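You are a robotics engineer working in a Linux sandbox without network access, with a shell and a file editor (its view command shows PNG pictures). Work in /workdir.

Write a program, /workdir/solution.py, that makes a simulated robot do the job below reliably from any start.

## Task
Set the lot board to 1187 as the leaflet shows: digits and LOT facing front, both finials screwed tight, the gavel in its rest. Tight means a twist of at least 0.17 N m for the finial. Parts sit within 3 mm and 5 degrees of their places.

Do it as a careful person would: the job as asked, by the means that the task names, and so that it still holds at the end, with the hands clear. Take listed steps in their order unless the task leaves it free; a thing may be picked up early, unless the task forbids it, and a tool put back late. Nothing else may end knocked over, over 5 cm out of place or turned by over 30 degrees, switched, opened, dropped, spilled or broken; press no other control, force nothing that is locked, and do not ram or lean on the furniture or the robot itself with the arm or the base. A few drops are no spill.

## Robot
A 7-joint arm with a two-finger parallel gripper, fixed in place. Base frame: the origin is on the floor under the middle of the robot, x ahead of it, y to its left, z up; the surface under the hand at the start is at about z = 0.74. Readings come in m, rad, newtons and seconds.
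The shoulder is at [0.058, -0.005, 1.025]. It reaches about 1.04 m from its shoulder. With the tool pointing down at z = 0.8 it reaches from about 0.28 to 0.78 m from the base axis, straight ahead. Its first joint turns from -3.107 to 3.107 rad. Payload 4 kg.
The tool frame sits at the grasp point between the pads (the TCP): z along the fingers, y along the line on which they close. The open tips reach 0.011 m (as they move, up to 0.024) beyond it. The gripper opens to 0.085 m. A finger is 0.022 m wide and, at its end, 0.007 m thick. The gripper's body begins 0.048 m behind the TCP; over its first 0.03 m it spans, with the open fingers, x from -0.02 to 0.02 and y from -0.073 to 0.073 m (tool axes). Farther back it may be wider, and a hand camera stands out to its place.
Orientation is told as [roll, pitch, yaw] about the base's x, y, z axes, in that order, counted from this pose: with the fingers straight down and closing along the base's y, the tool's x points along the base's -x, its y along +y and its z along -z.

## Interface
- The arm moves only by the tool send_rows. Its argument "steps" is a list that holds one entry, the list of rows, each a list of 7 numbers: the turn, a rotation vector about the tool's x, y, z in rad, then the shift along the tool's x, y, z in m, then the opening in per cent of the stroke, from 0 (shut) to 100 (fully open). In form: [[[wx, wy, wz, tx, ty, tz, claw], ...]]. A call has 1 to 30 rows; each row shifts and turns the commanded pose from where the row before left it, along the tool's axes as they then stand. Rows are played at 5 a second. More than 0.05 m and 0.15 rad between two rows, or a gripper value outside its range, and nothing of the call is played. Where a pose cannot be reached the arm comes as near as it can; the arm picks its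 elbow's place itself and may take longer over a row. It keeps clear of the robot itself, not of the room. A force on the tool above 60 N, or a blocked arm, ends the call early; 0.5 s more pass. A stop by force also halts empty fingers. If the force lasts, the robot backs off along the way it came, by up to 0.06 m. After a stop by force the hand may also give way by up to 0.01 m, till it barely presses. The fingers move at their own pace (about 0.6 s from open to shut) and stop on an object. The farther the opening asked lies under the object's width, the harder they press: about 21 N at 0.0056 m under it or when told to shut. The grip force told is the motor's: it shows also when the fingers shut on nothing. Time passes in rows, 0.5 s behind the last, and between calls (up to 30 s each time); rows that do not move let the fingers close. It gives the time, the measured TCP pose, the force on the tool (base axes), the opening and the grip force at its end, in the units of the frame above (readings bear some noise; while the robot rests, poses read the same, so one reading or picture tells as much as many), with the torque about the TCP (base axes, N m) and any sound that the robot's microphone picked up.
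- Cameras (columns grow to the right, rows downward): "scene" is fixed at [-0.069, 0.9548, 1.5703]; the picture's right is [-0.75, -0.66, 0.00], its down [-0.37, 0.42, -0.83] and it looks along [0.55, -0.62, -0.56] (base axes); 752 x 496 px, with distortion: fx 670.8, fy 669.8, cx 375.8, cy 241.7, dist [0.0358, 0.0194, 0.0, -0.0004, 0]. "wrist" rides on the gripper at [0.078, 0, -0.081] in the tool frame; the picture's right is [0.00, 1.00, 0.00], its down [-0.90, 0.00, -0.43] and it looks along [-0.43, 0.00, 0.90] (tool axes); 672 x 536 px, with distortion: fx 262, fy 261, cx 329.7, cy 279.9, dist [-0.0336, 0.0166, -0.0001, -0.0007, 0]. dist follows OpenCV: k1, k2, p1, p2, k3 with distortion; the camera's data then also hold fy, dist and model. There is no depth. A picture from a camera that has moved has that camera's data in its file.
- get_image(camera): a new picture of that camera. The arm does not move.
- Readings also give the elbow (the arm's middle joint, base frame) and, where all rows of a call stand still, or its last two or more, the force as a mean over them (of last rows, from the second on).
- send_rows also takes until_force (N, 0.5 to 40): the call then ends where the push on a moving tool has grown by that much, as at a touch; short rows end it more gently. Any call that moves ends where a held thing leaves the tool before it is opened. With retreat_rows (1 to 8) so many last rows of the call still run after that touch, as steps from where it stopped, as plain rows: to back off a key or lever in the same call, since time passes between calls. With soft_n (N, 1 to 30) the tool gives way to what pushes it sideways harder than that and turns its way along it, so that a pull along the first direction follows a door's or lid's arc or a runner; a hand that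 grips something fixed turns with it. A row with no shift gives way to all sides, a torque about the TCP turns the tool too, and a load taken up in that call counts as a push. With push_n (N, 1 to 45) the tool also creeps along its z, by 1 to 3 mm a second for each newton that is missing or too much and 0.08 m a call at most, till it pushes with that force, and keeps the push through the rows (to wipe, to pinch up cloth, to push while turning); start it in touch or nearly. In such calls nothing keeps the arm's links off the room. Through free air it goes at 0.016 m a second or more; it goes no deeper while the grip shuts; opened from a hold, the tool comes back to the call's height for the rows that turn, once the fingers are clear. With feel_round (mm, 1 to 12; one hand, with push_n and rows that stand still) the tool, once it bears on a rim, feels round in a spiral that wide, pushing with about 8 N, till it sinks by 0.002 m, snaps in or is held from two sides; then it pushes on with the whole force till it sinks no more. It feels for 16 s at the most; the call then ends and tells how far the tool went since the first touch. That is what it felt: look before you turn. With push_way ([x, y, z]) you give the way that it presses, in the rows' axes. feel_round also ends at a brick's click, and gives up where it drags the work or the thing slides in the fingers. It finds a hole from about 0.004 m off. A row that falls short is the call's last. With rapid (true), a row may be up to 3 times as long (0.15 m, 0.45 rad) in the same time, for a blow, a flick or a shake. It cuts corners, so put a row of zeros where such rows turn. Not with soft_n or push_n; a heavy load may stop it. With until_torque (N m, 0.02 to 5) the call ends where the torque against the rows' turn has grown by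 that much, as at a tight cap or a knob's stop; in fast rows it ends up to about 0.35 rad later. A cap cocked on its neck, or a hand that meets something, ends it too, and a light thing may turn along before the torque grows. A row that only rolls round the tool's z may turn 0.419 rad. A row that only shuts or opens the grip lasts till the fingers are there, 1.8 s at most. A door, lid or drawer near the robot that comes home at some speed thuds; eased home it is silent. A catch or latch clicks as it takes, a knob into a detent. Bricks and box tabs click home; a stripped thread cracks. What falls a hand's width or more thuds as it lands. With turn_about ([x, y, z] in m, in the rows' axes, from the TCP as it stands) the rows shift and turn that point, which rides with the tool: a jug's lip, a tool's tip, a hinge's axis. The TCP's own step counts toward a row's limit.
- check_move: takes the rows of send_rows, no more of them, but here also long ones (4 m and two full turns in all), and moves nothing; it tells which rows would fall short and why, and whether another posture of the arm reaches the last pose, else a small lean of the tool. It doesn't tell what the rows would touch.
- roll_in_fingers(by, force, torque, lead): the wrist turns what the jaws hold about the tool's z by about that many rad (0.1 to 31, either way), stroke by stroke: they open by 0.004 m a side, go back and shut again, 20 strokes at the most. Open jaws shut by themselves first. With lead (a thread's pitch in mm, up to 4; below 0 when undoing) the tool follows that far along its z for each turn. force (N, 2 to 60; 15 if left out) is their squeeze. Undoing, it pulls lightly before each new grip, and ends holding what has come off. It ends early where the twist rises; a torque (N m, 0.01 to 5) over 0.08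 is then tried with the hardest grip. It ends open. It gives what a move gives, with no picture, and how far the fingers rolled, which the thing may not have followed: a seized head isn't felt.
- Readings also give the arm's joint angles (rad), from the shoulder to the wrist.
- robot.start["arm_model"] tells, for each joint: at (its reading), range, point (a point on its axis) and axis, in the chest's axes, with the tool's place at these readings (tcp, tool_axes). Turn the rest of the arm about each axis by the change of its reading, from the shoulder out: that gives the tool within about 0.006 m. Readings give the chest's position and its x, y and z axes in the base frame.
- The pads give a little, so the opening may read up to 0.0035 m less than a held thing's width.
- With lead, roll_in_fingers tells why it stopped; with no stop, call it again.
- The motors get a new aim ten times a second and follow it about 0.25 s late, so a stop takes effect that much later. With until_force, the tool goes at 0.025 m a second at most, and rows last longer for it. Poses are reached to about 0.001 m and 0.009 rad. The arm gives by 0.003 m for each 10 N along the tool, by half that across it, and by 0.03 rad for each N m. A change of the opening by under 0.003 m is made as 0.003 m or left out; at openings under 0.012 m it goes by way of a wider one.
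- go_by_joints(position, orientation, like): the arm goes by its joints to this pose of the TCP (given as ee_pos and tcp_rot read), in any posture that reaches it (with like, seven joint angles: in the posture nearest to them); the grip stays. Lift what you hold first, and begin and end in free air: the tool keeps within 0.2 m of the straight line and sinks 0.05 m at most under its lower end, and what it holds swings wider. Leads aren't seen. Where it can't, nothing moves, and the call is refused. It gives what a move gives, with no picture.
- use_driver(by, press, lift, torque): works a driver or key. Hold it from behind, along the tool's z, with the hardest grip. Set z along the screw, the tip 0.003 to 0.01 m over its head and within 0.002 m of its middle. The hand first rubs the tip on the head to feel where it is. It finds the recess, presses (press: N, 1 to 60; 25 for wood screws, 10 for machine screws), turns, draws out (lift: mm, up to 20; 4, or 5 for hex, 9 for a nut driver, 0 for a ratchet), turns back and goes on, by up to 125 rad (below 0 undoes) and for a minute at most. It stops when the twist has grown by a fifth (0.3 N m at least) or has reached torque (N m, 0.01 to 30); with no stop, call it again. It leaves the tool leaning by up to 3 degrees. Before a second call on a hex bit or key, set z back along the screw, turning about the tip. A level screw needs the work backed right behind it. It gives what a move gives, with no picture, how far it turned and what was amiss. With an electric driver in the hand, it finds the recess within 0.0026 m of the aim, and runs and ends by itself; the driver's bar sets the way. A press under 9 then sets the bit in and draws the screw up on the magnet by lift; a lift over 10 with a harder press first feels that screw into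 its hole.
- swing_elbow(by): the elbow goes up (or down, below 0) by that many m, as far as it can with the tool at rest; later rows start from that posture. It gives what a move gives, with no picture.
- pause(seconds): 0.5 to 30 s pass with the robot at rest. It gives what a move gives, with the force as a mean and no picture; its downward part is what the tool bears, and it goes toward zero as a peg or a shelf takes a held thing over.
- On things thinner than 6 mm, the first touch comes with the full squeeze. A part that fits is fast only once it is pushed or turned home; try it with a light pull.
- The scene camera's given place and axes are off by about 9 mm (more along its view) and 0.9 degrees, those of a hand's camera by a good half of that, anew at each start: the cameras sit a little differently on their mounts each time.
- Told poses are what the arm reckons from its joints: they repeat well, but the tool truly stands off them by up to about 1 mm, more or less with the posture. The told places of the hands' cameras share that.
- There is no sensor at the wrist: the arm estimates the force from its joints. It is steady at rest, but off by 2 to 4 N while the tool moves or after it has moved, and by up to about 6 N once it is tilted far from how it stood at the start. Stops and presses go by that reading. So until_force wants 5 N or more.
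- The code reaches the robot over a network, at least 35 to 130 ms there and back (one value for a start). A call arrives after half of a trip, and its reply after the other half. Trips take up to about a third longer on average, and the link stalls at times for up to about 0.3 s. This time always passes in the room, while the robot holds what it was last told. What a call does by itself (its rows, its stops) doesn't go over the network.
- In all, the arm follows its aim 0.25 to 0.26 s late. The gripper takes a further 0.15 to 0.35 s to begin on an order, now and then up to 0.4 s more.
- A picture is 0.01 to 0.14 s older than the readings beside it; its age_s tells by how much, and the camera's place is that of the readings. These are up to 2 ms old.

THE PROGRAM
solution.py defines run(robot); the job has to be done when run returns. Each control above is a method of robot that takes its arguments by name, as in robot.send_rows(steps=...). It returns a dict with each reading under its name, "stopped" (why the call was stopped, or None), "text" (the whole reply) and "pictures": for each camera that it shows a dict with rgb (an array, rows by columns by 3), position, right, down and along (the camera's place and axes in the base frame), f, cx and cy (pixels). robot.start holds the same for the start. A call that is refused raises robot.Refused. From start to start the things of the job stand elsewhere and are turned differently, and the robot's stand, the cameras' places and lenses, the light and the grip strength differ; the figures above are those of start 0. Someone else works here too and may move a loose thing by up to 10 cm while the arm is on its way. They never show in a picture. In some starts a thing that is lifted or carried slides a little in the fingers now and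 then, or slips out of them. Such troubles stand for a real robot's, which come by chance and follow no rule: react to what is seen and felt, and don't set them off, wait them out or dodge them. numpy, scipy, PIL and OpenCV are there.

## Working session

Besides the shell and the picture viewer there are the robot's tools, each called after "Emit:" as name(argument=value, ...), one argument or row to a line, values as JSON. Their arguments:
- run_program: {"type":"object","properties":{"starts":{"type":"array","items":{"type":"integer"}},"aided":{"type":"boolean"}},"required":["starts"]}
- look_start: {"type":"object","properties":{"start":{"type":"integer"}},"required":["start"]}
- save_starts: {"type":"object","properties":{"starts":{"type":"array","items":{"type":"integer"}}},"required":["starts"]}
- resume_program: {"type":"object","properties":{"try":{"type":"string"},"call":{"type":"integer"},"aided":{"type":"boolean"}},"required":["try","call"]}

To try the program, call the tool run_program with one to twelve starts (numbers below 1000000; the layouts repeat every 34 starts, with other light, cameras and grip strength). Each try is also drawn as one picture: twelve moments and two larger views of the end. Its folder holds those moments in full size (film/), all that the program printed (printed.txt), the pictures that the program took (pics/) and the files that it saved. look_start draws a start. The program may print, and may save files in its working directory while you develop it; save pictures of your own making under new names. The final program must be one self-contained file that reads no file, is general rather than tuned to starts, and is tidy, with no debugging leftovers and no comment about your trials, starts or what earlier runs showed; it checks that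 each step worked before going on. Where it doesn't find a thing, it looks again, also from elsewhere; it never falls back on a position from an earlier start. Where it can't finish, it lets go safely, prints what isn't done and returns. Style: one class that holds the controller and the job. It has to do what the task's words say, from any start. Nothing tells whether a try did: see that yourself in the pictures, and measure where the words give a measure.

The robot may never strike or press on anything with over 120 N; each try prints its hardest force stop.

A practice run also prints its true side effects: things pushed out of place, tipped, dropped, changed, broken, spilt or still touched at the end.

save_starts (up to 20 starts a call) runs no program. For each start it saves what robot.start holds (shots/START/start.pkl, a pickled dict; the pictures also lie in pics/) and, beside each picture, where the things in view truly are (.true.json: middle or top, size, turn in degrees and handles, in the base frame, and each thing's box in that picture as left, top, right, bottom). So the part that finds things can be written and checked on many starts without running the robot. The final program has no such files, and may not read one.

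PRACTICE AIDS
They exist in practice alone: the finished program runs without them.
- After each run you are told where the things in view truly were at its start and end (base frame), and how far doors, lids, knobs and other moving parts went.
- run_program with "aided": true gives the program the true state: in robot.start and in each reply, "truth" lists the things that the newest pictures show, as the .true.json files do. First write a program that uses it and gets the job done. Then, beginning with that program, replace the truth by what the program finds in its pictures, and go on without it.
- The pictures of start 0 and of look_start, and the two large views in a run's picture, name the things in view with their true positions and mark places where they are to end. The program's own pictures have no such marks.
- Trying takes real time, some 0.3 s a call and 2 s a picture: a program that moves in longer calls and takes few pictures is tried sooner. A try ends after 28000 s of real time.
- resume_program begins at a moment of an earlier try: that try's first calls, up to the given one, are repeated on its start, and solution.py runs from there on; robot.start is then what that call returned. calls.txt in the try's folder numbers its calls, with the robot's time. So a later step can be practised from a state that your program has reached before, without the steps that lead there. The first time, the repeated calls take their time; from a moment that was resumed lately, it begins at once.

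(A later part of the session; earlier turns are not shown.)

```bash
cd /workdir && cat runs/034_start6/log.txt; wc -l src/*.py; cat dev/dragtest.py
```

```text
   #1 go_by_joints  [0.2, 1.4, -0.2] [-0.19, 0.14, -0.07] 0.0852
   #23 swing_elbow out of reach, approached as far as the arm can: row 1 [0.5, 1.0, -1.7] [-0.06, 0.32, -0.06] 0.0852
calibrated 14 [ 2.5  0.8  4.2 -0.1 -0.3  0.2] [530.4 100.6 740.   -0.   -0.    0. ] mat [-0.33 -0.6   0.43  0.58]
  stock #31 board None 0.0 [530.4 100.6 740.   -0.   -0.    0. ]
  stock #31 leaflet None 0.0 [645.4 132.7 740.   -0.   -0.    3.7]
  stock #31 tile 1 0.88 [558.1 320.  783.   -0.   -0.   -6. ]
  stock #31 tile 8 0.8 [571.2 443.4 783.    0.   -0.   -5.8]
  stock #31 tile 3 0.82 [564.7 381.7 783.   -0.   -0.   -6. ]
  stock #31 tile 1 0.66 [424.5 410.7 783.   -0.   -0.  -32. ]
  stock #31 tile 7 0.63 [457.4 463.1 783.   -0.   -0.  -32.1]
  stock #31 tile 4 0.63 [391.5 358.2 783.    0.   -0.  -32.2]
  stock #31 rail None 0.61 [ 579.1 -255.6  755.     0.     0.  -176.6]
  stock #31 gavel None 0.0 [404.7 -51.4 757.6   3.1  -0.5 -18.9]
  stock #31 finial None 0.0 [ 651.6 -217.1  747.     0.    -0.    -0.3]
  stock #31 finial None 0.0 [ 674.1 -134.4  751.9   78.8   51.7   51.7]
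   #32 swing_elbow out of reach, approached as far as the arm can: row 1 [1.2, 0.2, 0.0] [-0.05, 0.27, 0.08] 0.0852
      fit #37 refit tile 0.59 [424.4 410.7 783.   -0.   -0.  -32.2] d [-0.1 -0.   0.  -0.  -0.  -0.3] ERR [ 0.4  0.7 -0. ] yaw -122.0 tilt 0
      fit #37 refit tile 0.75 [424.6 410.6 782.3   0.1   0.5 -32.1] d [ 0.2  0.  -0.7 -0.   0.5  0.1] ERR [ 0.6  0.6 -0.7] yaw -122.0 tilt 0
      fit #37 refit tile 0.75 [424.6 410.6 782.3   0.1   0.5 -32.1] d [-0.  0.  0.  0.  0. -0.] ERR [ 0.6  0.6 -0.7] yaw -122.0 tilt 0
  studied #37 tile 1 0.95 [424.6 410.6 782.3   0.1   0.5 -32.1]
  plan tile 1 of 1187 grasp [ 0.  0. 31.] [ 0.  0. -1.] gap 0.018 at [ 0.42  0.41  0.81 -2.13  0.    0.01] to seat [ 0.57  0.18  0.83 -1.57 -0.   -0.  ]
      fit #40 pick tile 0.90 [424.3 410.8 782.3   0.1   0.5 -32.2] d [-0.3 -0.  -0.   0.   0.  -0.1] ERR [ 0.3  0.8 -0.7] yaw -122.0 tilt 0
      fit #40 pick tile 0.78 [424.6 410.7 782.3   0.1   0.5 -32.2] d [-0.1 -0.  -0.   0.   0.  -0.1] ERR [ 0.6  0.7 -0.7] yaw -122.0 tilt 0
      move #42 True [424.8 410.5 813.5] err [ 1.   0.1  1.2 -0.   0.7 -1.1] [0.5, 0.6, -0.2] 0.0284
  picked #43 0.01 26.8
      move #44 True [424.8 410.5 853.5] err [ 0.5 -0.2  0.9 -0.   2.4 -2.2] [0.9, -0.1, -0.3] 0.01
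TESTDROP #45 tile [425.3 410.5 847.2   0.2   0.5 -32.2]
SETBACK #48 in move the part slipped out of the fingers
  stock #67 board None 0.0 [530.5 100.6 740.    0.   -0.    0. ]
  stock #67 leaflet None 0.0 [645.4 132.7 740.   -0.   -0.    3.7]
  stock #67 tile 1 0.88 [558.1 320.  783.   -0.   -0.   -6. ]
  stock #67 tile 8 0.8 [571.2 443.4 783.    0.   -0.   -5.8]
  stock #67 tile 3 0.82 [564.7 381.7 783.   -0.   -0.   -6. ]
  stock #67 tile 7 0.63 [457.4 463.1 783.   -0.   -0.  -32.1]
  stock #67 tile 4 0.63 [391.5 358.2 783.    0.   -0.  -32.2]
  stock #67 rail None 0.61 [ 579.1 -255.6  755.     0.     0.  -176.6]
  stock #67 gavel None 0.0 [404.7 -51.4 757.6   3.1  -0.5 -18.9]
  stock #67 finial None 0.0 [ 651.6 -217.1  747.     0.    -0.    -0.3]
  stock #67 finial None 0.0 [ 674.1 -134.4  751.9   78.8   51.7   51.7]
  stock #67 tile 1 0.63 [425.1 411.5 783.    0.   -0.  -33.6]
   #70 swing_elbow out of reach, approached as far as the arm can: row 1 [0.0, 0.4, -0.8] [0.02, 0.08, -0.02] 0.0852
      fit #72 refit tile 0.60 [424.3 411.8 783.    0.   -0.  -33.6] d [-0.8 -0.1  0.   0.  -0.   0. ] ERR [-0.7  0.8  0. ] yaw -124.0 tilt 0
      fit #72 refit tile 0.80 [424.7 411.7 782.1   0.1   0.6 -33.6] d [ 0.4  0.1 -0.9 -0.   0.6  0. ] ERR [-0.3  0.7 -0.9] yaw -124.0 tilt 0
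      fit #72 refit tile 0.80 [424.7 411.7 782.1   0.1   0.6 -33.6] d [-0.  0. -0.  0.  0.  0.] ERR [-0.3  0.7 -0.9] yaw -124.0 tilt 0
  studied #72 tile 1 0.94 [424.7 411.7 782.1   0.1   0.6 -33.6]
  plan tile 1 of 1187 grasp [ 0.  0. 31.] [ 0.  0. -1.] gap 0.018 at [ 0.42  0.41  0.81 -2.16  0.01  0.01] to seat [ 0.57  0.18  0.83 -1.57  0.   -0.  ]
      fit #75 pick tile 0.91 [424.3 411.7 782.1   0.1   0.6 -33.7] d [-0.3 -0.2 -0.   0.   0.  -0.1] ERR [-0.7  0.7 -0.9] yaw -124.0 tilt 0
      fit #75 pick tile 0.83 [424.6 411.7 782.1   0.1   0.6 -33.5] d [-0.  -0.  -0.  -0.  -0.   0.1] ERR [-0.4  0.7 -0.9] yaw -124.0 tilt 0
      move #77 True [424.9 411.5 813.3] err [-0.3  0.2 -0.2  0.4  0.8 -0.1] [-0.1, 0.9, 0.1] 0.0284
  picked #78 0.01 26.9
      move #79 True [424.9 411.5 853.3] err [ 0.1  0.1 -0.2  0.4  0.8 -0.1] [-0.8, 0.5, -0.6] 0.01
      grip #83 0.76 [571.2 178.2 862.4  -0.1  -0.1  -0.3] d [-0.1  0.2  0.7 -0.1 -0.1  0. ] ERR [ 0.2  1.2 -0.6] yaw -90.0 tilt 0
      fit #83 refit_board board 0.88 [530.1 100.9 740.    0.   -0.   -0. ] d [-0.4  0.3 -0.   0.  -0.  -0. ] ERR [ 0.1  0.9 -0. ] yaw -90.0 tilt 0
      move #84 True [569.3 179.3 878.7] err [ 0.4 -0.6 -1.7 -1.1  3.7 -2.7] [-0.1, 0.1, 0.1] 0.01
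      move #85 True [569.7 179.4 875.3] err [ 0.1 -0.8 -1.8  3.1  3.3 -4.4] [0.8, -0.9, -0.6] 0.01
      move #86 True [569.7 179.4 831.3] err [ 0.4 -0.5 -1.3  3.1  3.3 -4.4] [0.3, 0.0, -1.1] 0.01
      fit #89 refit_board board 0.75 [530.3 101.  740.    0.   -0.   -0. ] d [ 0.2  0.  -0.  -0.  -0.   0. ] ERR [ 0.3  1.  -0. ] yaw -90.0 tilt 0
      fit #89 inspect tile 0.96 [570.5 179.1 798.4  -0.1   0.1  -0.1] d [ 0.1  0.2 -0.6 -0.1  0.1 -0.1] ERR [ 0.5  0.1 -0.6] yaw -90.0 tilt 0
DONE #89 tile 1 of 1187 t 183.4 real 418
      fit #96 refit tile 0.73 [557.9 320.1 783.   -0.   -0.   -6.1] d [-0.2  0.1 -0.   0.  -0.  -0.1] ERR [-0.1  0.1 -0. ] yaw -96.0 tilt 0
      fit #96 refit tile 0.74 [558.2 320.1 782.4  -0.    0.2  -6.1] d [ 0.3  0.  -0.6 -0.1  0.2  0. ] ERR [ 0.2  0.1 -0.6] yaw -96.0 tilt 0
  studied #96 tile 1 0.95 [557.9 320.1 783.   -0.   -0.   -6.1]
  plan tile 2 of 1187 grasp [ 0.  0. 31.] [ 0.  0. -1.] gap 0.018 at [ 0.56  0.32  0.81 -1.68 -0.   -0.  ] to seat [ 0.57  0.13  0.83 -1.57  0.   -0.  ]
      fit #99 pick tile 0.87 [558.4 320.5 783.   -0.   -0.   -6.3] d [ 0.5  0.5 -0.  -0.  -0.  -0.2] ERR [ 0.4  0.5 -0. ] yaw -96.0 tilt 0
      fit #99 pick tile 0.82 [558.1 320.1 783.   -0.   -0.   -6.8] d [ 0.2  0.  -0.  -0.   0.  -0.7] ERR [ 0.1  0.1 -0. ] yaw -96.0 tilt 0
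      move #101 True [558.1 320.1 814.2] err [ 0.8 -0.5 -1.   0.4  2.7 -2.3] [0.1, 1.1, 0.0] 0.028
  picked #102 0.01 26.6
      move #103 True [558.1 320.1 854.2] err [ 0.8 -0.8 -0.8  0.4  2.7 -2.3] [-0.2, 0.2, -1.0] 0.01
      grip #107 0.85 [571.2 127.  862.6  -0.2   0.   -0.4] d [ 0.8  0.3  0.1 -0.2 -0.  -0.1] ERR [0.2 1.  0.6] yaw -90.0 tilt 0
      fit #107 refit_board board 0.80 [530.7 100.7 740.   -0.   -0.    0. ] d [ 0.3 -0.3  0.  -0.  -0.   0. ] ERR [0.7 0.7 0. ] yaw -90.0 tilt 0
      move #108 True [570.  126.6 878.4] err [ 0.3 -0.6 -1.4 -1.1 -1.7  1.4] [-0.4, 0.6, -0.8] 0.01
      move #109 True [570.3 126.5 874.5] err [ 0.2 -0.5 -1.5  1.7  1.6 -6.1] [0.1, 0.7, -0.5] 0.01
   #110 send_rows stopped in row 8: the force on the tool changed by as much as was asked; the commanded pose now lies on the row's line, as far along as the tool got [-1.0, -1.3, -0.1] [0.17, 0.05, 0.0] 0.01
      move #110 False [570.3 126.5 830.5] err [-0.1 -0.5 33.4  1.7  1.6 -4.1] [-1.0, -1.3, -0.1] 0.01
   #111 send_rows the tool went since the first touch: [-0.0007, 0.0004, -0.0002] [1.9, -3.6, 5.7] [-0.33, 0.2, 0.15] 0.01
      fit #114 refit_board board 0.74 [530.2 100.7 739.8  -0.   -0.   -0. ] d [-0.5 -0.  -0.2 -0.  -0.  -0. ] ERR [ 0.2  0.7 -0.2] yaw -90.0 tilt 0
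      fit #114 inspect tile 0.96 [570.2 126.9 798.3  -0.5   0.1  -0.3] d [ 0.1  0.3 -0.5 -0.5  0.1 -0.3] ERR [ 0.2 -0.1 -0.7] yaw -90.0 tilt 0
DONE #114 tile 2 of 1187 t 234.5 real 493
      fit #120 refit tile 0.73 [571.  443.3 783.    0.   -0.   -6.2] d [-0.2 -0.2 -0.   0.  -0.  -0.3] ERR [ 0.   0.3 -0. ] yaw -96.0 tilt 0
      fit #120 refit tile 0.73 [571.5 443.3 782.4   0.    0.   -6.1] d [ 0.5  0.1 -0.6  0.   0.   0. ] ERR [ 0.5  0.3 -0.6] yaw -96.0 tilt 0
  studied #120 tile 8 0.94 [571.  443.3 783.    0.   -0.   -6.2]
  plan tile 3 of 1187 grasp [ 0.  0. 31.] [ 0.  0. -1.] gap 0.018 at [ 0.57  0.44  0.81 -1.68  0.   -0.  ] to seat [ 0.57  0.07  0.83 -1.57 -0.   -0.  ]
      fit #123 pick tile 0.84 [571.3 443.7 783.    0.   -0.   -6.3] d [ 0.3  0.5 -0.  -0.  -0.  -0.2] ERR [ 0.3  0.7 -0. ] yaw -96.0 tilt 0
      fit #123 pick tile 0.82 [571.2 443.3 783.    0.   -0.   -6.4] d [ 0.2  0.  -0.   0.  -0.  -0.2] ERR [ 0.2  0.3 -0. ] yaw -96.0 tilt 0
      move #125 True [571.2 443.3 814.2] err [ 0.8 -0.3 -1.5 -0.6 -3.8  2.4] [-0.4, -0.3, -0.3] 0.028
  picked #126 0.01 26.7
      move #127 True [571.2 443.3 854.2] err [ 1.2 -0.2 -0.9 -0.6 -2.   0.2] [-0.1, 0.4, -1.6] 0.01
      grip #131 0.82 [569.6  75.1 864.2   0.2  -0.1  -0.3] d [ 0.7  0.3 -0.2 -0.1  0.2 -0.1] ERR [-0.4  1.1  0.2] yaw -90.0 tilt 0
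      fit #131 refit_board board 0.64 [530.1 100.5 740.   -0.   -0.    0. ] d [-0.  -0.2  0.2 -0.  -0.   0. ] ERR [0.1 0.5 0. ] yaw -90.0 tilt 0
      move #132 True [570.4  74.2 877. ] err [-0.3 -0.1 -0.4 -3.7 -0.2 -0.3] [0.0, 0.8, -1.7] 0.01
      move #133 True [570.4  74.1 873.5] err [-0.6  0.4  0.2 -1.3  3.7 -1.7] [0.1, 0.1, -1.3] 0.01
      move #134 True [570.4  74.1 829.5] err [-0.4 -0.3  0.6 -1.3  5.7 -1.7] [-1.1, 1.2, -0.9] 0.01
      fit #137 refit_board board 0.73 [530.1 100.6 740.   -0.   -0.    0. ] d [ 0.   0.1  0.  -0.   0.  -0. ] ERR [0.1 0.6 0. ] yaw -90.0 tilt 0
      fit #137 inspect tile 0.93 [570.1  74.8 799.3  -0.2  -0.   -0.1] d [-0.   0.2  0.3 -0.2 -0.  -0.1] ERR [0.1 0.8 0.3] yaw -90.0 tilt 0
DONE #137 tile 3 of 1187 t 269.2 real 545
      fit #141 refit tile 0.58 [456.9 463.5 783.    0.   -0.  -32.3] d [-0.7  0.1 -0.   0.  -0.  -0.2] ERR [-0.1  0.5 -0. ] yaw -122.0 tilt 0
      fit #141 refit tile 0.77 [457.1 463.4 782.    0.2   0.7 -32.3] d [ 0.3  0.  -1.   0.   0.7  0. ] ERR [ 0.1  0.4 -1. ] yaw -122.0 tilt 0
      fit #141 refit tile 0.76 [457.1 463.4 782.    0.2   0.7 -32.3] d [-0.  0. -0. -0.  0. -0.] ERR [ 0.1  0.4 -1. ] yaw -122.0 tilt 0
  studied #141 tile 7 0.93 [457.1 463.4 782.    0.2   0.7 -32.3]
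  plan tile 4 of 1187 grasp [ 0.  0. 31.] [ 0.  0. -1.] gap 0.018 at [ 0.46  0.46  0.81 -2.13  0.01  0.01] to seat [ 0.57  0.02  0.83 -1.57 -0.   -0.  ]
      fit #144 pick tile 0.90 [457.  463.4 782.    0.2   0.7 -33.3] d [-0.1 -0.1 -0.   0.  -0.  -1. ] ERR [ 0.   0.4 -1. ] yaw -122.0 tilt 0
      fit #144 pick tile 0.81 [457.1 463.4 782.    0.2   0.7 -32.5] d [ 0.  -0.   0.   0.  -0.  -0.2] ERR [ 0.1  0.4 -1. ] yaw -122.0 tilt 0
      move #146 True [457.5 463.2 813.2] err [ 0.   0.1  1.1 -1.9 -0.1 -2.6] [1.2, 0.8, 0.5] 0.028
  picked #147 0.01 27.0
      move #148 True [457.5 463.2 853.2] err [-1.   0.8  0.7  0.1 -0.1 -2.6] [0.7, -0.4, -0.7] 0.01
      grip #152 0.87 [569.   21.9 861.8  -0.2   0.1  -0.1] d [ 0.2  0.1  0.8 -0.1 -0.2 -0. ] ERR [-0.   0.9 -0.2] yaw -90.0 tilt 0
      fit #152 refit_board board 0.67 [530.2 100.9 739.8  -0.   -0.   -0. ] d [ 0.1  0.3 -0.3 -0.  -0.  -0. ] ERR [ 0.2  0.9 -0.2] yaw -90.0 tilt 0
      move #153 True [571.4  23.4 879.5] err [-1.  -0.3 -1.1 -5.   2.3 -2.3] [1.7, 0.7, -0.1] 0.01
      move #154 True [571.1  23.1 875.2] err [-1.4  0.4  0.2  1.3 -1.3 -0.7] [0.5, -0.3, -1.6] 0.01
      move #155 True [571.1  23.1 831.2] err [-1.3  0.3  0.4  1.3 -1.3 -0.7] [0.4, 1.1, -0.5] 0.01
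      fit #158 refit_board board 0.70 [530.2 100.9 739.7  -0.   -0.   -0. ] d [-0. -0. -0.  0. -0. -0.] ERR [ 0.2  0.9 -0.3] yaw -90.0 tilt 0
      fit #158 inspect tile 0.93 [570.   23.2 798.5  -0.6  -0.2   0.3] d [-0.1  0.3 -0.3 -0.6 -0.2  0.3] ERR [ 0.   0.2 -0.5] yaw -90.0 tilt 0
DONE #158 tile 4 of 1187 t 304.1 real 598
      fit #164 refit rail 0.94 [ 579.2 -255.4  755.     0.    -0.  -176.6] d [-0.1 -0.2  0.   0.   0.  -0.1] ERR [0.2 0.6 0. ] yaw 93.0 tilt 0
      fit #164 refit rail 0.94 [ 579.2 -255.2  755.2   -0.5   -0.1 -176.6] d [ 0.  -0.1  0.2  0.1 -0.3  0. ] ERR [0.2 0.8 0.2] yaw 93.0 tilt 0
  studied #164 rail None 0.93 [ 579.2 -255.4  755.     0.    -0.  -176.6]
  plan header rail grasp [ 0. 30. 16.] [ 0.  0. -1.] gap 0.018 at [ 0.58 -0.29  0.77 -1.51 -0.   -0.  ] to seat [ 0.57  0.13  0.87 -4.71 -0.   -0.  ]
      fit #167 pick rail 0.94 [ 579.  -255.3  755.     0.    -0.  -176.6] d [ 0.2 -0.1  0.  -0.  -0.   0. ] ERR [-0.   0.7  0. ] yaw 93.0 tilt 0
      fit #167 pick rail 0.94 [ 579.1 -255.4  755.     0.    -0.  -176.6] d [ 0.1 -0.   0.   0.   0.   0. ] ERR [0.1 0.6 0. ] yaw 93.0 tilt 0
      move #169 True [ 580.9 -285.3  770.6] err [ 1.   0.9 -0.6 -3.6  0.3 -5. ] [0.1, 0.8, -0.1] 0.044
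  picked #170 0.026 27.2
      move #171 True [ 580.9 -285.3  810.6] err [ 0.9  0.9 -0.4 -3.6  0.4 -7. ] [0.6, 0.3, -2.4] 0.026
TESTDROP #172 rail [ 580.4 -254.6  822.7    0.6   -0.2 -176.8]
SETBACK #175 in move the part slipped out of the fingers
  stock #197 board None 0.0 [530.6 100.8 739.7  -0.   -0.    0. ]
  stock #197 leaflet None 0.0 [645.4 132.7 740.   -0.   -0.    3.7]
  stock #197 tile 3 0.82 [564.7 381.7 783.   -0.   -0.   -6. ]
  stock #197 tile 4 0.63 [391.5 358.2 783.    0.   -0.  -32.2]
  stock #197 gavel None 0.0 [404.7 -51.4 757.6   3.1  -0.5 -18.9]
  stock #197 finial None 0.0 [ 651.6 -217.1  747.     0.    -0.    -0.3]
  stock #197 finial None 0.0 [ 674.1 -134.4  751.9   78.8   51.7   51.7]
  stock #197 rail None 0.64 [ 583.5 -256.3  755.     0.     0.  -177.9]
      fit #202 refit rail 0.90 [ 583.1 -256.2  755.     0.    -0.  -177.9] d [ 0.4 -0.1  0.   0.   0.  -0. ] ERR [0.1 0.8 0. ] yaw 92.0 tilt 0
      fit #202 refit rail 0.90 [ 583.  -256.   755.2    0.1   -0.1 -177.9] d [ 0.  -0.3  0.2  0.1  0.1 -0. ] ERR [0.  1.  0.2] yaw 92.0 tilt 0
  studied #202 rail None 0.93 [ 583.1 -256.2  755.     0.    -0.  -177.9]
  DRAG #202 rail [ 0.59 -0.25  0.79 -1.57  0.    0.  ] [ 0. 35.  0.]
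   #204 swing_elbow out of reach, approached as far as the arm can: row 1 [0.9, 0.0, -1.0] [-0.03, 0.17, 0.04] 0.0
      move #207 True [ 586.5 -251.2  791. ] err [ 0.2 -0.4  0.2 -0.2 -1.   0. ] [-0.5, 0.6, -0.8] 0.0
      move #208 False [ 586.7 -216.6  791.2] err [ -0.1  -1.1 -25.7   0.    0.    2. ] [0.5, 0.4, -0.4] 0.0
      move #209 True [ 586.6 -217.7  805.5] err [-0.5  0.7  0.7  0.  -0.  -2. ] [0.8, 0.3, -1.0] 0.0
SETBACK #209 in bring the header rail lay where it couldn't be gripped
   #211 go_by_joints  [0.0, -0.3, -1.0] [0.09, 0.16, -0.07] 0.0
  stock #232 board None 0.0 [530.3 100.5 739.7  -0.   -0.   -0. ]
  stock #232 leaflet None 0.0 [645.4 132.7 740.   -0.   -0.    3.7]
  stock #232 tile 3 0.82 [564.7 381.7 783.   -0.   -0.   -6. ]
  stock #232 tile 4 0.63 [391.5 358.2 783.    0.   -0.  -32.2]
  stock #232 gavel None 0.0 [404.7 -51.4 757.6   3.1  -0.5 -18.9]
  stock #232 finial None 0.0 [ 651.6 -217.1  747.     0.    -0.    -0.3]
  stock #232 finial None 0.0 [ 674.1 -134.4  751.9   78.8   51.7   51.7]
  stock #232 rail None 0.46 [ 491.8 -232.7  755.     0.    -0.   177. ]
      fit #236 refit rail 0.90 [ 492.  -232.8  755.     0.     0.   176.9] d [-0.2  0.1  0.   0.   0.  -0.1] ERR [0.  0.2 0. ] yaw 87.0 tilt 0
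      fit #236 refit rail 0.91 [ 492.  -232.4  755.3    0.1    0.1  177. ] d [ 0.  -0.3  0.2  0.1 -0.1  0.1] ERR [-0.   0.6  0.3] yaw 87.0 tilt 0
< truncated lines 153-329 >
...ove #551 True [572.1 213.4 908.9] err [ 0.7 -0.1 -0.3 -3.  -1.3 -0.2] [-0.6, 0.8, -1.4] 0.0236
      move #552 True [572.3 213.6 905.4] err [ 0.7 -0.3 -0.  -1.5 -0.5 -0.5] [-0.2, 1.1, -1.4] 0.0236
   #553 send_rows stopped in row 10: the force on the tool changed by as much as was asked; the commanded pose now lies on the row's line, as far along as the tool got [-0.7, 0.5, -1.1] [0.11, 0.1, 0.11] 0.0236
      move #553 False [572.3 213.6 896.4] err [ 0.6 -0.2  0.7 -1.5 -0.5 -0.5] [-0.7, 0.5, -1.1] 0.0236
   #554 send_rows the tool went since the first touch: [-0.0004, 0.0005, -0.0007] | stopped in row 3: it sank and bears again, or is held from two sides; the commanded pose is now the measured one [-0.4, 0.0, -1.0] [0.14, 0.12, 0.0] 0.0232
      fit #557 refit_board board 0.94 [530.4  92.6 740.   -0.   -0.   -1.3] d [-0.1 -0.3  0.2  0.   0.  -0.1] ERR [ 0.4  0.6 -0. ] yaw -91.0 tilt 0
      fit #557 inspect finial 0.92 [573.  213.8 878.7  -0.1  -0.  178.7] d [ 0.2 -0.1  0.7 -0.   0.1  0. ] ERR [-0.   0.8  0.7] yaw -73.0 tilt 0
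DONE #557 left finial t 993.2 real 1435
      fit #562 refit finial 0.79 [ 674.2 -134.2  751.9   78.6   52.1   52.1] d [ 0.3 -0.   0.  -0.   0.6 -0. ] ERR [ 0.5  0.3 -0.1] yaw 157.0 tilt 87
      fit #562 refit finial 0.81 [ 674.1 -134.1  752.1   77.    50.5   53.5] d [ 0.   0.2 -0.1 -2.3  0.2  0.7] ERR [0.4 0.4 0.4] yaw 157.0 tilt 87
  studied #562 finial None 0.0 [ 674.2 -134.2  751.9   78.6   52.1   52.1]
  DRAG #562 finial [ 0.67 -0.13  0.79 -1.57  0.    0.  ] [-30.31  17.5    0.  ]
   #567 send_rows stopped in row 12: the force on the tool changed by as much as was asked; the commanded pose now lies on the row's line, as far along as the tool got [-0.2, 0.0, -0.6] [0.15, 0.09, -0.04] 0.0
      move #567 False [ 674.3 -134.3  784.2] err [ 0.8 -0.4  3.7 -0.2 -3.   4. ] [-0.2, 0.0, -0.6] 0.0
      move #569 True [ 645.3 -118.8  827.1] err [-0.6  0.  -6.3  0.  -2.   0. ] [-0.4, -0.1, -2.2] 0.0
SETBACK #569 in bring the right finial lay where it couldn't be gripped
  stock #591 board None 0.0 [530.7  92.8 740.   -0.   -0.   -1.2]
  stock #591 leaflet None 0.0 [645.4 132.7 740.   -0.   -0.    3.7]
  stock #591 tile 3 0.82 [564.7 381.7 783.   -0.   -0.   -6. ]
  stock #591 tile 4 0.63 [391.5 358.2 783.    0.   -0.  -32.2]
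  stock #591 gavel None 0.0 [404.7 -51.4 757.6   3.1  -0.5 -18.9]
  stock #591 finial None 0.0 [ 646.6 -119.3  751.9   78.7   52.    52. ]
      fit #595 refit finial 0.82 [ 646.5 -119.2  751.9   78.4   52.6   52.6] d [ 0.1 -0.  -0.2  0.   0.8  0. ] ERR [ 0.8  0.4 -0.1] yaw 157.0 tilt 87
      fit #595 refit finial 0.82 [ 646.5 -119.2  751.6   77.2   51.1   53.7] d [ 0.1 -0.3  0.  -1.8 -0.   0.7] ERR [ 0.9  0.4 -0.1] yaw 157.0 tilt 87
  studied #595 finial None 0.0 [ 646.5 -119.2  751.9   78.4   52.6   52.6]
  plan right finial grasp [  0. -20.   2.] [ 0.  1. -0.] gap 0.018 at [ 0.65 -0.12  0.77 -3.53 -0.   -0.  ] to rest [ 0.48 -0.3   0.76 -5.24 -0.88  0.51]
      fit #598 pick finial 0.79 [ 646.  -119.7  751.9  -56.9   85.8  -85.8] d [ 0.7 -0.  -0.3  0.   0.6 -0. ] ERR [ 0.3 -0.2 -0.1] yaw 157.0 tilt 87
      fit #598 pick finial 0.79 [ 646.4 -119.3  751.9  -57.    85.7  -85.7] d [ 0.1 -0.  -0.1  0.   0.5 -0. ] ERR [ 0.7  0.2 -0.1] yaw 157.0 tilt 87
      move #600 True [ 648.2 -120.1  772.2] err [-0.1  0.2  0.  -4.3 -3.4  4.7] [-0.2, 0.0, -0.5] 0.042
  picked #601 0.024 27.1
      move #602 True [ 648.2 -120.1  812.2] err [-0.2  0.3  0.   0.7 -3.5  4.7] [0.0, 0.2, -2.7] 0.024
      grip #606 0.94 [ 469.8 -308.6  788.   -10.9  -40.4  145.4] d [ 0.   0.1 -0.1  0.  -0.   0. ] ERR [-0.5  0.4 -0.3] yaw 61.0 tilt 28
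      move #607 True [ 478.4 -295.9  776.6] err [ 0.   0.3  0.4  1.1 -9.2  3.2] [3.1, 1.9, -2.3] 0.024
      move #608 True [ 478.4 -295.9  764.1] err [-0.2  0.3  1.3  1.1 -9.2  3.2] [2.9, 2.7, -2.8] 0.024
   #611 swing_elbow out of reach, approached as far as the arm can: row 1 [3.5, 1.4, -2.1] [-0.2, 0.69, -0.6] 0.0352
   #616 swing_elbow out of reach, approached as far as the arm can: row 1 [-0.3, -0.2, -0.8] [0.11, 0.06, 0.04] 0.0352
      fit #618 refit finial 0.28 [ 470.  -305.4  752.2  -14.5  -37.7  133.6] d [  2.3  -3.4  -2.1   0.    6.3 -10.3] ERR [-6.1 -4.9  3.9] yaw 60.0 tilt 0
      fit #618 refit finial 0.42 [ 473.5 -304.2  745.9  -16.3  -23.7  131.6] d [-1.7  0.5 -7.   9.4  6.2 -2.5] ERR [-2.5 -2.  -1.8] yaw 60.0 tilt 0
      fit #618 refit finial 0.83 [ 473.9 -303.8  747.5   -0.2    0.1  132.1] d [-0.1 -1.1  1.2 22.4 -4.  -1.6] ERR [0.9 0.2 0.5] yaw 60.0 tilt 0
  studied #618 finial None 0.0 [ 473.9 -303.8  747.5   -0.2    0.1  132.1]
  plan right finial grasp [ 0.  0. 19.] [ 0.  0. -1.] gap 0.018 at [ 0.47 -0.3   0.77 -1.36 -0.   -0.  ] to seat [ 0.57 -0.03  0.9  -1.59 -0.   -0.  ]
      fit #622 pick finial 0.79 [ 474.  -303.7  747.5   -0.2   -0.1   11.6] d [ 0.1  0.1 -0.  -0.   0.  -0.5] ERR [1.  0.3 0.5] yaw 60.0 tilt 0
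      fit #622 pick finial 0.80 [ 473.9 -303.8  747.5   -0.2   -0.1   12.1] d [ 0. -0. -0.  0. -0.  0.] ERR [0.9 0.2 0.5] yaw 60.0 tilt 0
      move #624 True [ 473.9 -303.8  766.8] err [ 0.1 -1.2 -0.2 -3.1 -5.9 -1.6] [1.1, 0.7, -1.8] 0.0412
  picked #625 0.024 26.6
      move #626 True [ 473.9 -303.8  806.8] err [ 0.4 -0.8 -0.8 -3.1 -5.9 -1.6] [0.3, 0.6, -1.8] 0.024
      grip #630 0.85 [568.4 -29.6 906.6   0.5  -0.1  -1.2] d [ 0.1 -0.8 -1.3  0.   0.1  0. ] ERR [ 0.3  0.3 -0.4] yaw 47.0 tilt 1
      fit #630 refit_board board 0.86 [530.9  92.5 740.3  -0.   -0.   -1.3] d [ 0.2 -0.2  0.3  0.  -0.  -0.1] ERR [0.9 0.5 0.3] yaw -91.0 tilt 0
      move #631 True [568.3 -30.3 911.3] err [ 0.   0.   0.1  0.5  3.6 -1.3] [-0.3, 0.9, -1.6] 0.024
      move #632 True [567.8 -30.8 907.5] err [-0.2 -0.6  0.6  2.1  5.2 -0.5] [0.7, 1.2, -1.6] 0.024
      move #633 True [567.8 -30.8 898.5] err [ 0.1 -0.3  0.7  2.1  5.2 -0.5] [-0.1, 0.2, -1.5] 0.0236
      fit #636 refit_board board 0.92 [530.9  92.9 740.6  -0.   -0.   -1.3] d [-0.1  0.3  0.3 -0.   0.   0. ] ERR [0.9 0.9 0.6] yaw -91.0 tilt 0
      fit #636 inspect finial 0.73 [568.  -29.9 878.7   0.    0.   -1.3] d [-0.1  0.   0.1  0.   0.  -0. ] ERR [1.  1.1 0.7] yaw 45.0 tilt 0
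DONE #636 right finial t 1125.8 real 1551
      fit #640 refit gavel 0.71 [404.6 -51.5 757.6   3.1  -0.5 -18.9] d [-0.  -0.2  0.   0.  -0.  -0. ] ERR [ 0.4  1.  -0.4] yaw -109.0 tilt 2
      fit #640 refit gavel 0.71 [404.5 -51.5 757.1   2.2  -0.6 -18.7] d [-0.2 -0.  -0.5 -0.9 -0.2  0.2] ERR [0.5 0.9 0.5] yaw -109.0 tilt 2
  studied #640 gavel None 0.0 [404.6 -51.5 757.6   3.1  -0.5 -18.9]
  plan gavel grasp [  0. -48.  14.] [ 0.  0. -1.] gap 0.018 at [ 0.39 -0.1   0.77 -1.9   0.05 -0.02] to rest [ 0.38 -0.21  0.77 -1.57  0.06 -0.  ]
      fit #643 pick gavel 0.73 [404.7 -51.4 757.6   3.1  -0.5 -18.7] d [ 0.1  0.1 -0.  -0.   0.   0.2] ERR [ 0.8  0.9 -0.4] yaw -109.0 tilt 2
      fit #643 pick gavel 0.71 [404.7 -51.5 757.6   3.1  -0.5 -18.7] d [ 0.   0.  -0.  -0.   0.   0.2] ERR [ 0.7  0.9 -0.4] yaw -109.0 tilt 2
      move #645 True [389.1 -97.6 769.1] err [ 0.2  0.  -0.1 -1.7  4.7 -4.9] [-0.8, 0.7, -1.5] 0.0292
  picked #646 0.0112 26.7
      move #647 True [389.1 -97.6 809.1] err [ 0.  -0.5 -0.1 -3.7  4.6 -5. ] [-0.3, 1.5, -2.2] 0.0112
      grip #651 0.77 [ 379.6 -160.   791.5    3.2    0.2   -0. ] d [ 0.3 -0.1 -0.4 -0.  -0.  -0. ] ERR [ 0.6  0.6 -0.5] yaw -90.0 tilt 2
      move #652 True [ 379.7 -208.8  781.2] err [ 0.  -0.2 -0.6 -0.1  6.8 -1.5] [-0.1, 0.2, -1.5] 0.0112
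      move #653 True [ 379.7 -208.8  768.7] err [ 0.5 -0.6  0.3 -0.1  3.9 -0.5] [0.7, 0.0, 1.0] 0.0112
      fit #660 refit gavel 0.75 [ 380.4 -160.4  757.6    3.2   -0.    -0.3] d [ 0.4 -0.4  0.  -0.  -0.  -0.3] ERR [ 0.   0.2 -0.4] yaw -90.0 tilt 2
      fit #660 refit gavel 0.76 [ 380.4 -160.4  757.2    2.4   -0.5   -0.2] d [-0.  -0.1 -0.4 -0.7 -0.5  0. ] ERR [0.1 0.1 0.3] yaw -90.0 tilt 2
  studied #660 gavel None 0.0 [ 380.4 -160.4  757.6    3.2   -0.    -0.3]
  plan gavel grasp [ -4. -48.  16.] [ 0.24  0.   -0.97] gap 0.01 at [ 0.38 -0.21  0.77 -1.58  0.05 -0.24] to seat [ 0.5   0.13  0.8  -1.59 -0.01 -0.24]
      fit #664 pick gavel 0.74 [ 380.3 -160.5  757.6    3.2   -0.    -0. ] d [-0.1 -0.1  0.  -0.   0.   0.2] ERR [ 0.3  0.2 -0.4] yaw -90.0 tilt 2
      fit #664 pick gavel 0.75 [ 380.4 -160.4  757.6    3.2   -0.    -0.1] d [-0.1 -0.   0.  -0.   0.   0.2] ERR [ 0.2  0.2 -0.4] yaw -90.0 tilt 2
      move #666 True [ 376.4 -209.2  770.6] err [ 0.  -0.7 -0.1  0.7  6.2  0.4] [0.0, -0.2, -1.3] 0.02
  picked #667 0.0112 26.5
      move #668 True [ 376.4 -209.2  810.6] err [ 0.  -1.1 -0.8  1.   4.3  0.4] [-1.1, 0.5, -2.1] 0.0112
   #669 swing_elbow out of reach, approached as far as the arm can: row 1 [-0.1, 0.2, -1.3] [0.07, 0.01, 0.05] 0.0112
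TESTDROP #671 gavel [451.6  33.7 819.1   1.9   0.   -0.7]
SETBACK #674 in move the part slipped out of the fingers
   #676 go_by_joints  [0.5, 0.0, -1.5] [0.12, 0.23, -0.13] 0.0
  stock #695 board None 0.0 [530.5  92.6 740.6  -0.   -0.   -1.2]
  stock #695 leaflet None 0.0 [645.4 132.7 740.   -0.   -0.    3.7]
  stock #695 tile 3 0.82 [564.7 381.7 783.   -0.   -0.   -6. ]
  stock #695 tile 4 0.63 [391.5 358.2 783.    0.   -0.  -32.2]
  stock #695 gavel None 0.0 [444.   24.4 771.8   4.2 139.3   7.9]
      fit #699 refit gavel 0.79 [444.3  24.4 771.8   4.7 139.2   7.8] d [-0.2 -0.   0.2  0.2 -0.   0.3] ERR [ 0.2  0.6 -0. ] yaw -91.0 tilt 40
      fit #699 refit gavel 0.79 [444.2  24.4 772.4   4.7 139.6   8.1] d [-0.3  0.1 -0.5 -0.2  0.4  0.1] ERR [0.2 0.6 0.2] yaw -91.0 tilt 40
  studied #699 gavel None 0.0 [444.3  24.4 771.8   4.7 139.2   7.8]
  DRAG #699 gavel [ 0.46  0.02  0.83 -1.57  0.    0.  ] [-35.   0.   0.]
   #702 send_rows stopped in row 12: the force on the tool changed by as much as was asked; the commanded pose now lies on the row's line, as far along as the tool got [0.0, 1.3, -1.2] [-0.08, 0.11, 0.02] 0.0
      move #702 False [458.4  21.1 824.2] err [ 1.1 -0.9  3.4 -0.2  1.  -3. ] [0.0, 1.3, -1.2] 0.0
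      move #703 False [424.5  20.2 827.6] err [  0.    0.4 -13.6   0.    0.    0. ] [0.8, 0.7, -1.7] 0.0
      move #704 True [424.5  20.6 854. ] err [-0.3 -0.9  0.6 -0.  -0.  -2. ] [-0.1, 0.7, -1.8] 0.0
SETBACK #704 in bring the gavel lay where it couldn't be gripped
  stock #726 board None 0.0 [530.6  92.7 740.6  -0.   -0.   -1.2]
  stock #726 leaflet None 0.0 [645.4 132.7 740.   -0.   -0.    3.7]
  stock #726 tile 3 0.82 [564.7 381.7 783.   -0.   -0.   -6. ]
  stock #726 tile 4 0.63 [391.5 358.2 783.    0.   -0.  -32.2]
  stock #726 gavel None 0.0 [443.9  24.5 771.8   4.  139.3   8. ]
      fit #731 refit gavel 0.77 [444.2  24.4 771.8   4.6 139.2   7.8] d [-0.2 -0.1  0.1  0.3 -0.1  0.4] ERR [ 0.2  0.6 -0. ] yaw -91.0 tilt 40
      fit #731 refit gavel 0.77 [443.9  24.4 772.4   4.5 140.1   8.4] d [-0.2  0.  -0.6 -0.4  0.9  0.1] ERR [0.2 0.6 0. ] yaw -91.0 tilt 40
  studied #731 gavel None 0.0 [444.2  24.4 771.8   4.6 139.2   7.8]
  plan gavel grasp [  14. -110.   14.] [-0.72  0.   -0.7 ] gap 0.01 at [ 0.44 -0.09  0.78 -1.59  0.12  0.09] to rest [ 0.44 -0.25  0.79 -1.05 -0.15  0.26]
      fit #734 pick gavel 0.74 [444.   24.5 771.8   6.2 -40.5  -3.5] d [-0.1  0.1  0.1  0.1  0.   0.1] ERR [ 0.2  0.7 -0. ] yaw -91.0 tilt 40
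      fit #734 pick gavel 0.77 [444.1  24.4 771.8   6.2 -40.5  -3.5] d [-0.1  0.   0.1  0.   0.   0.1] ERR [ 0.2  0.6 -0. ] yaw -91.0 tilt 40
      move #736 True [443.7 -87.2 778.6] err [-0.1 -0.3  0.7  0.7 -1.2 -6.7] [-0.2, 0.2, -1.9] 0.0228
  picked #737 0.0124 26.9
      move #738 True [443.7 -87.2 818.6] err [ 0.9 -0.1  0.4  1.1  1.9 -2.7] [-0.3, 1.4, -2.0] 0.0124
   #739 swing_elbow out of reach, approached as far as the arm can: row 1 [-0.2, 0.7, -1.5] [-0.1, 0.15, 0.09] 0.0124
      grip #743 0.79 [ 380.3 -160.5  804.1    7.5  -27.3   29.1] d [ 0.4 -0.2  0.7  0.3  0.7 -0.2] ERR [ 0.3  1.  -0.2] yaw -60.0 tilt 27
      move #744 True [ 439.8 -252.4  801.4] err [ 0.5 -0.7 -0.7  2.1  1.1 -6.7] [0.7, 1.1, -2.3] 0.0124
      move #745 True [ 439.8 -252.4  788.9] err [ 0.2 -0.3  0.7  2.4  2.3 -4.8] [1.5, 1.1, -1.4] 0.0124
      fit #751 refit gavel 0.35 [ 378.5 -159.4  769.5    8.7  -27.8   34.1] d [-0.9  1.3  0.5  2.3 -0.   4.2] ERR [ 5.2  5.4 16.5] yaw -59.0 tilt 2
      fit #751 refit gavel 0.75 [ 378.9 -161.3  757.4    2.6    0.    30.7] d [ -6.5  -1.9 -10.3   1.4  27.9  -4.6] ERR [ 0.1 -0.1  0.4] yaw -59.0 tilt 2
      fit #751 refit gavel 0.75 [ 378.9 -161.3  757.4    2.5    0.4   30.7] d [ 0.  -0.   0.   0.   0.4 -0. ] ERR [ 0.2 -0.1  0.4] yaw -59.0 tilt 2
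  studied #751 gavel None 0.0 [ 378.9 -161.3  757.4    2.5    0.4   30.7]
  plan gavel grasp [ -4. -38.  15.] [ 0.28  0.   -0.96] gap 0.018 at [ 0.39 -0.2   0.77 -4.18  0.18 -0.22] to seat [ 0.5   0.14  0.8  -4.73 -0.01 -0.28]
      fit #755 pick gavel 0.73 [ 378.6 -162.   757.4    2.5    0.4   30.7] d [-0.6 -0.4  0.   0.   0.   0. ] ERR [-0.2 -0.7  0.4] yaw -59.0 tilt 2
      fit #755 pick gavel 0.74 [ 378.9 -161.4  757.4    2.5    0.4   30.6] d [-0.  -0.   0.  -0.  -0.  -0.1] ERR [-0.  -0.2  0.4] yaw -59.0 tilt 2
      move #757 True [ 394.8 -196.9  770.9] err [ 0.2 -0.3 -0.2  3.3  0.4 -2.4] [-0.4, -0.2, 0.3] 0.0288
  picked #758 0.0132 26.7
      move #759 True [ 394.8 -196.9  810.9] err [-0.1 -1.1  0.8  2.3  0.1 -2.6] [-1.0, 0.2, -1.8] 0.0132
      grip #763 0.62 [504.1 178.  821.3   0.2  -0.1  -1.3] d [-0.3  0.   0.5 -0.2  0.   0.1] ERR [-1.   0.5  1. ] yaw -91.0 tilt 0
      fit #763 refit_board board 0.66 [529.9  92.2 740.2  -0.   -0.   -1.1] d [-0.7 -0.5 -0.4  0.  -0.   0.1] ERR [-0.1  0.2  0.2] yaw -91.0 tilt 0
      move #764 True [498.7 138.9 817.2] err [-0.2  0.2 -1.3 -5.6  1.5  1.2] [0.5, 0.9, -1.3] 0.0132
      move #765 True [498.9 138.7 814.6] err [-0.6  0.6 -0.8 -0.1 -2.1 -2.6] [0.0, 1.4, -1.9] 0.0132
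      move #766 True [498.9 138.7 797.6] err [-1.1 -0.  -0.6 -1.1 -2.4 -2.6] [-0.6, -0.4, -0.9] 0.0132
      fit #769 refit_board board 0.73 [529.7  92.4 740.3  -0.   -0.   -1.2] d [-0.1  0.2  0.1 -0.  -0.  -0.1] ERR [-0.3  0.4  0.3] yaw -91.0 tilt 0
   #770 swing_elbow out of reach, approached as far as the arm can: row 1 [-0.8, 0.5, -0.8] [0.15, 0.19, -0.07] 0.0228
   #773 swing_elbow out of reach, approached as far as the arm can: row 1 [0.5, 0.0, -1.5] [0.14, 0.16, 0.13] 0.0228
      fit #775 inspect gavel 0.92 [503.  177.9 781.6  -0.6  -0.3  -1.2] d [-0.3 -0.1 -0.  -0.6 -0.3  0. ] ERR [-0.8  0.4  1.6] yaw -91.0 tilt 0
DONE #775 gavel t 1340.6 real 1799
   #777 go_by_joints  [-0.2, -0.1, -1.3] [0.2, 0.12, 0.04] 0.0228
  218 src/a_models.py
  208 src/b_vision.py
  287 src/c_search.py
  253 src/d_planning.py
  734 src/e_job.py
 1700 total

# Practice only: pretends once per step that there is no grasp.
_plain_plan = LotBoardJob.plan
def _no_plan(self, part, step):
    if not any(w is None for w in step.tried) and not holder_under(part.kind, part.pose) and (part.kind == "tile" or not _LEFT[part.kind] or _SAB.random() < 0.3):
        return None
    return _plain_plan(self, part, step)
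LotBoardJob.plan = _no_plan
```

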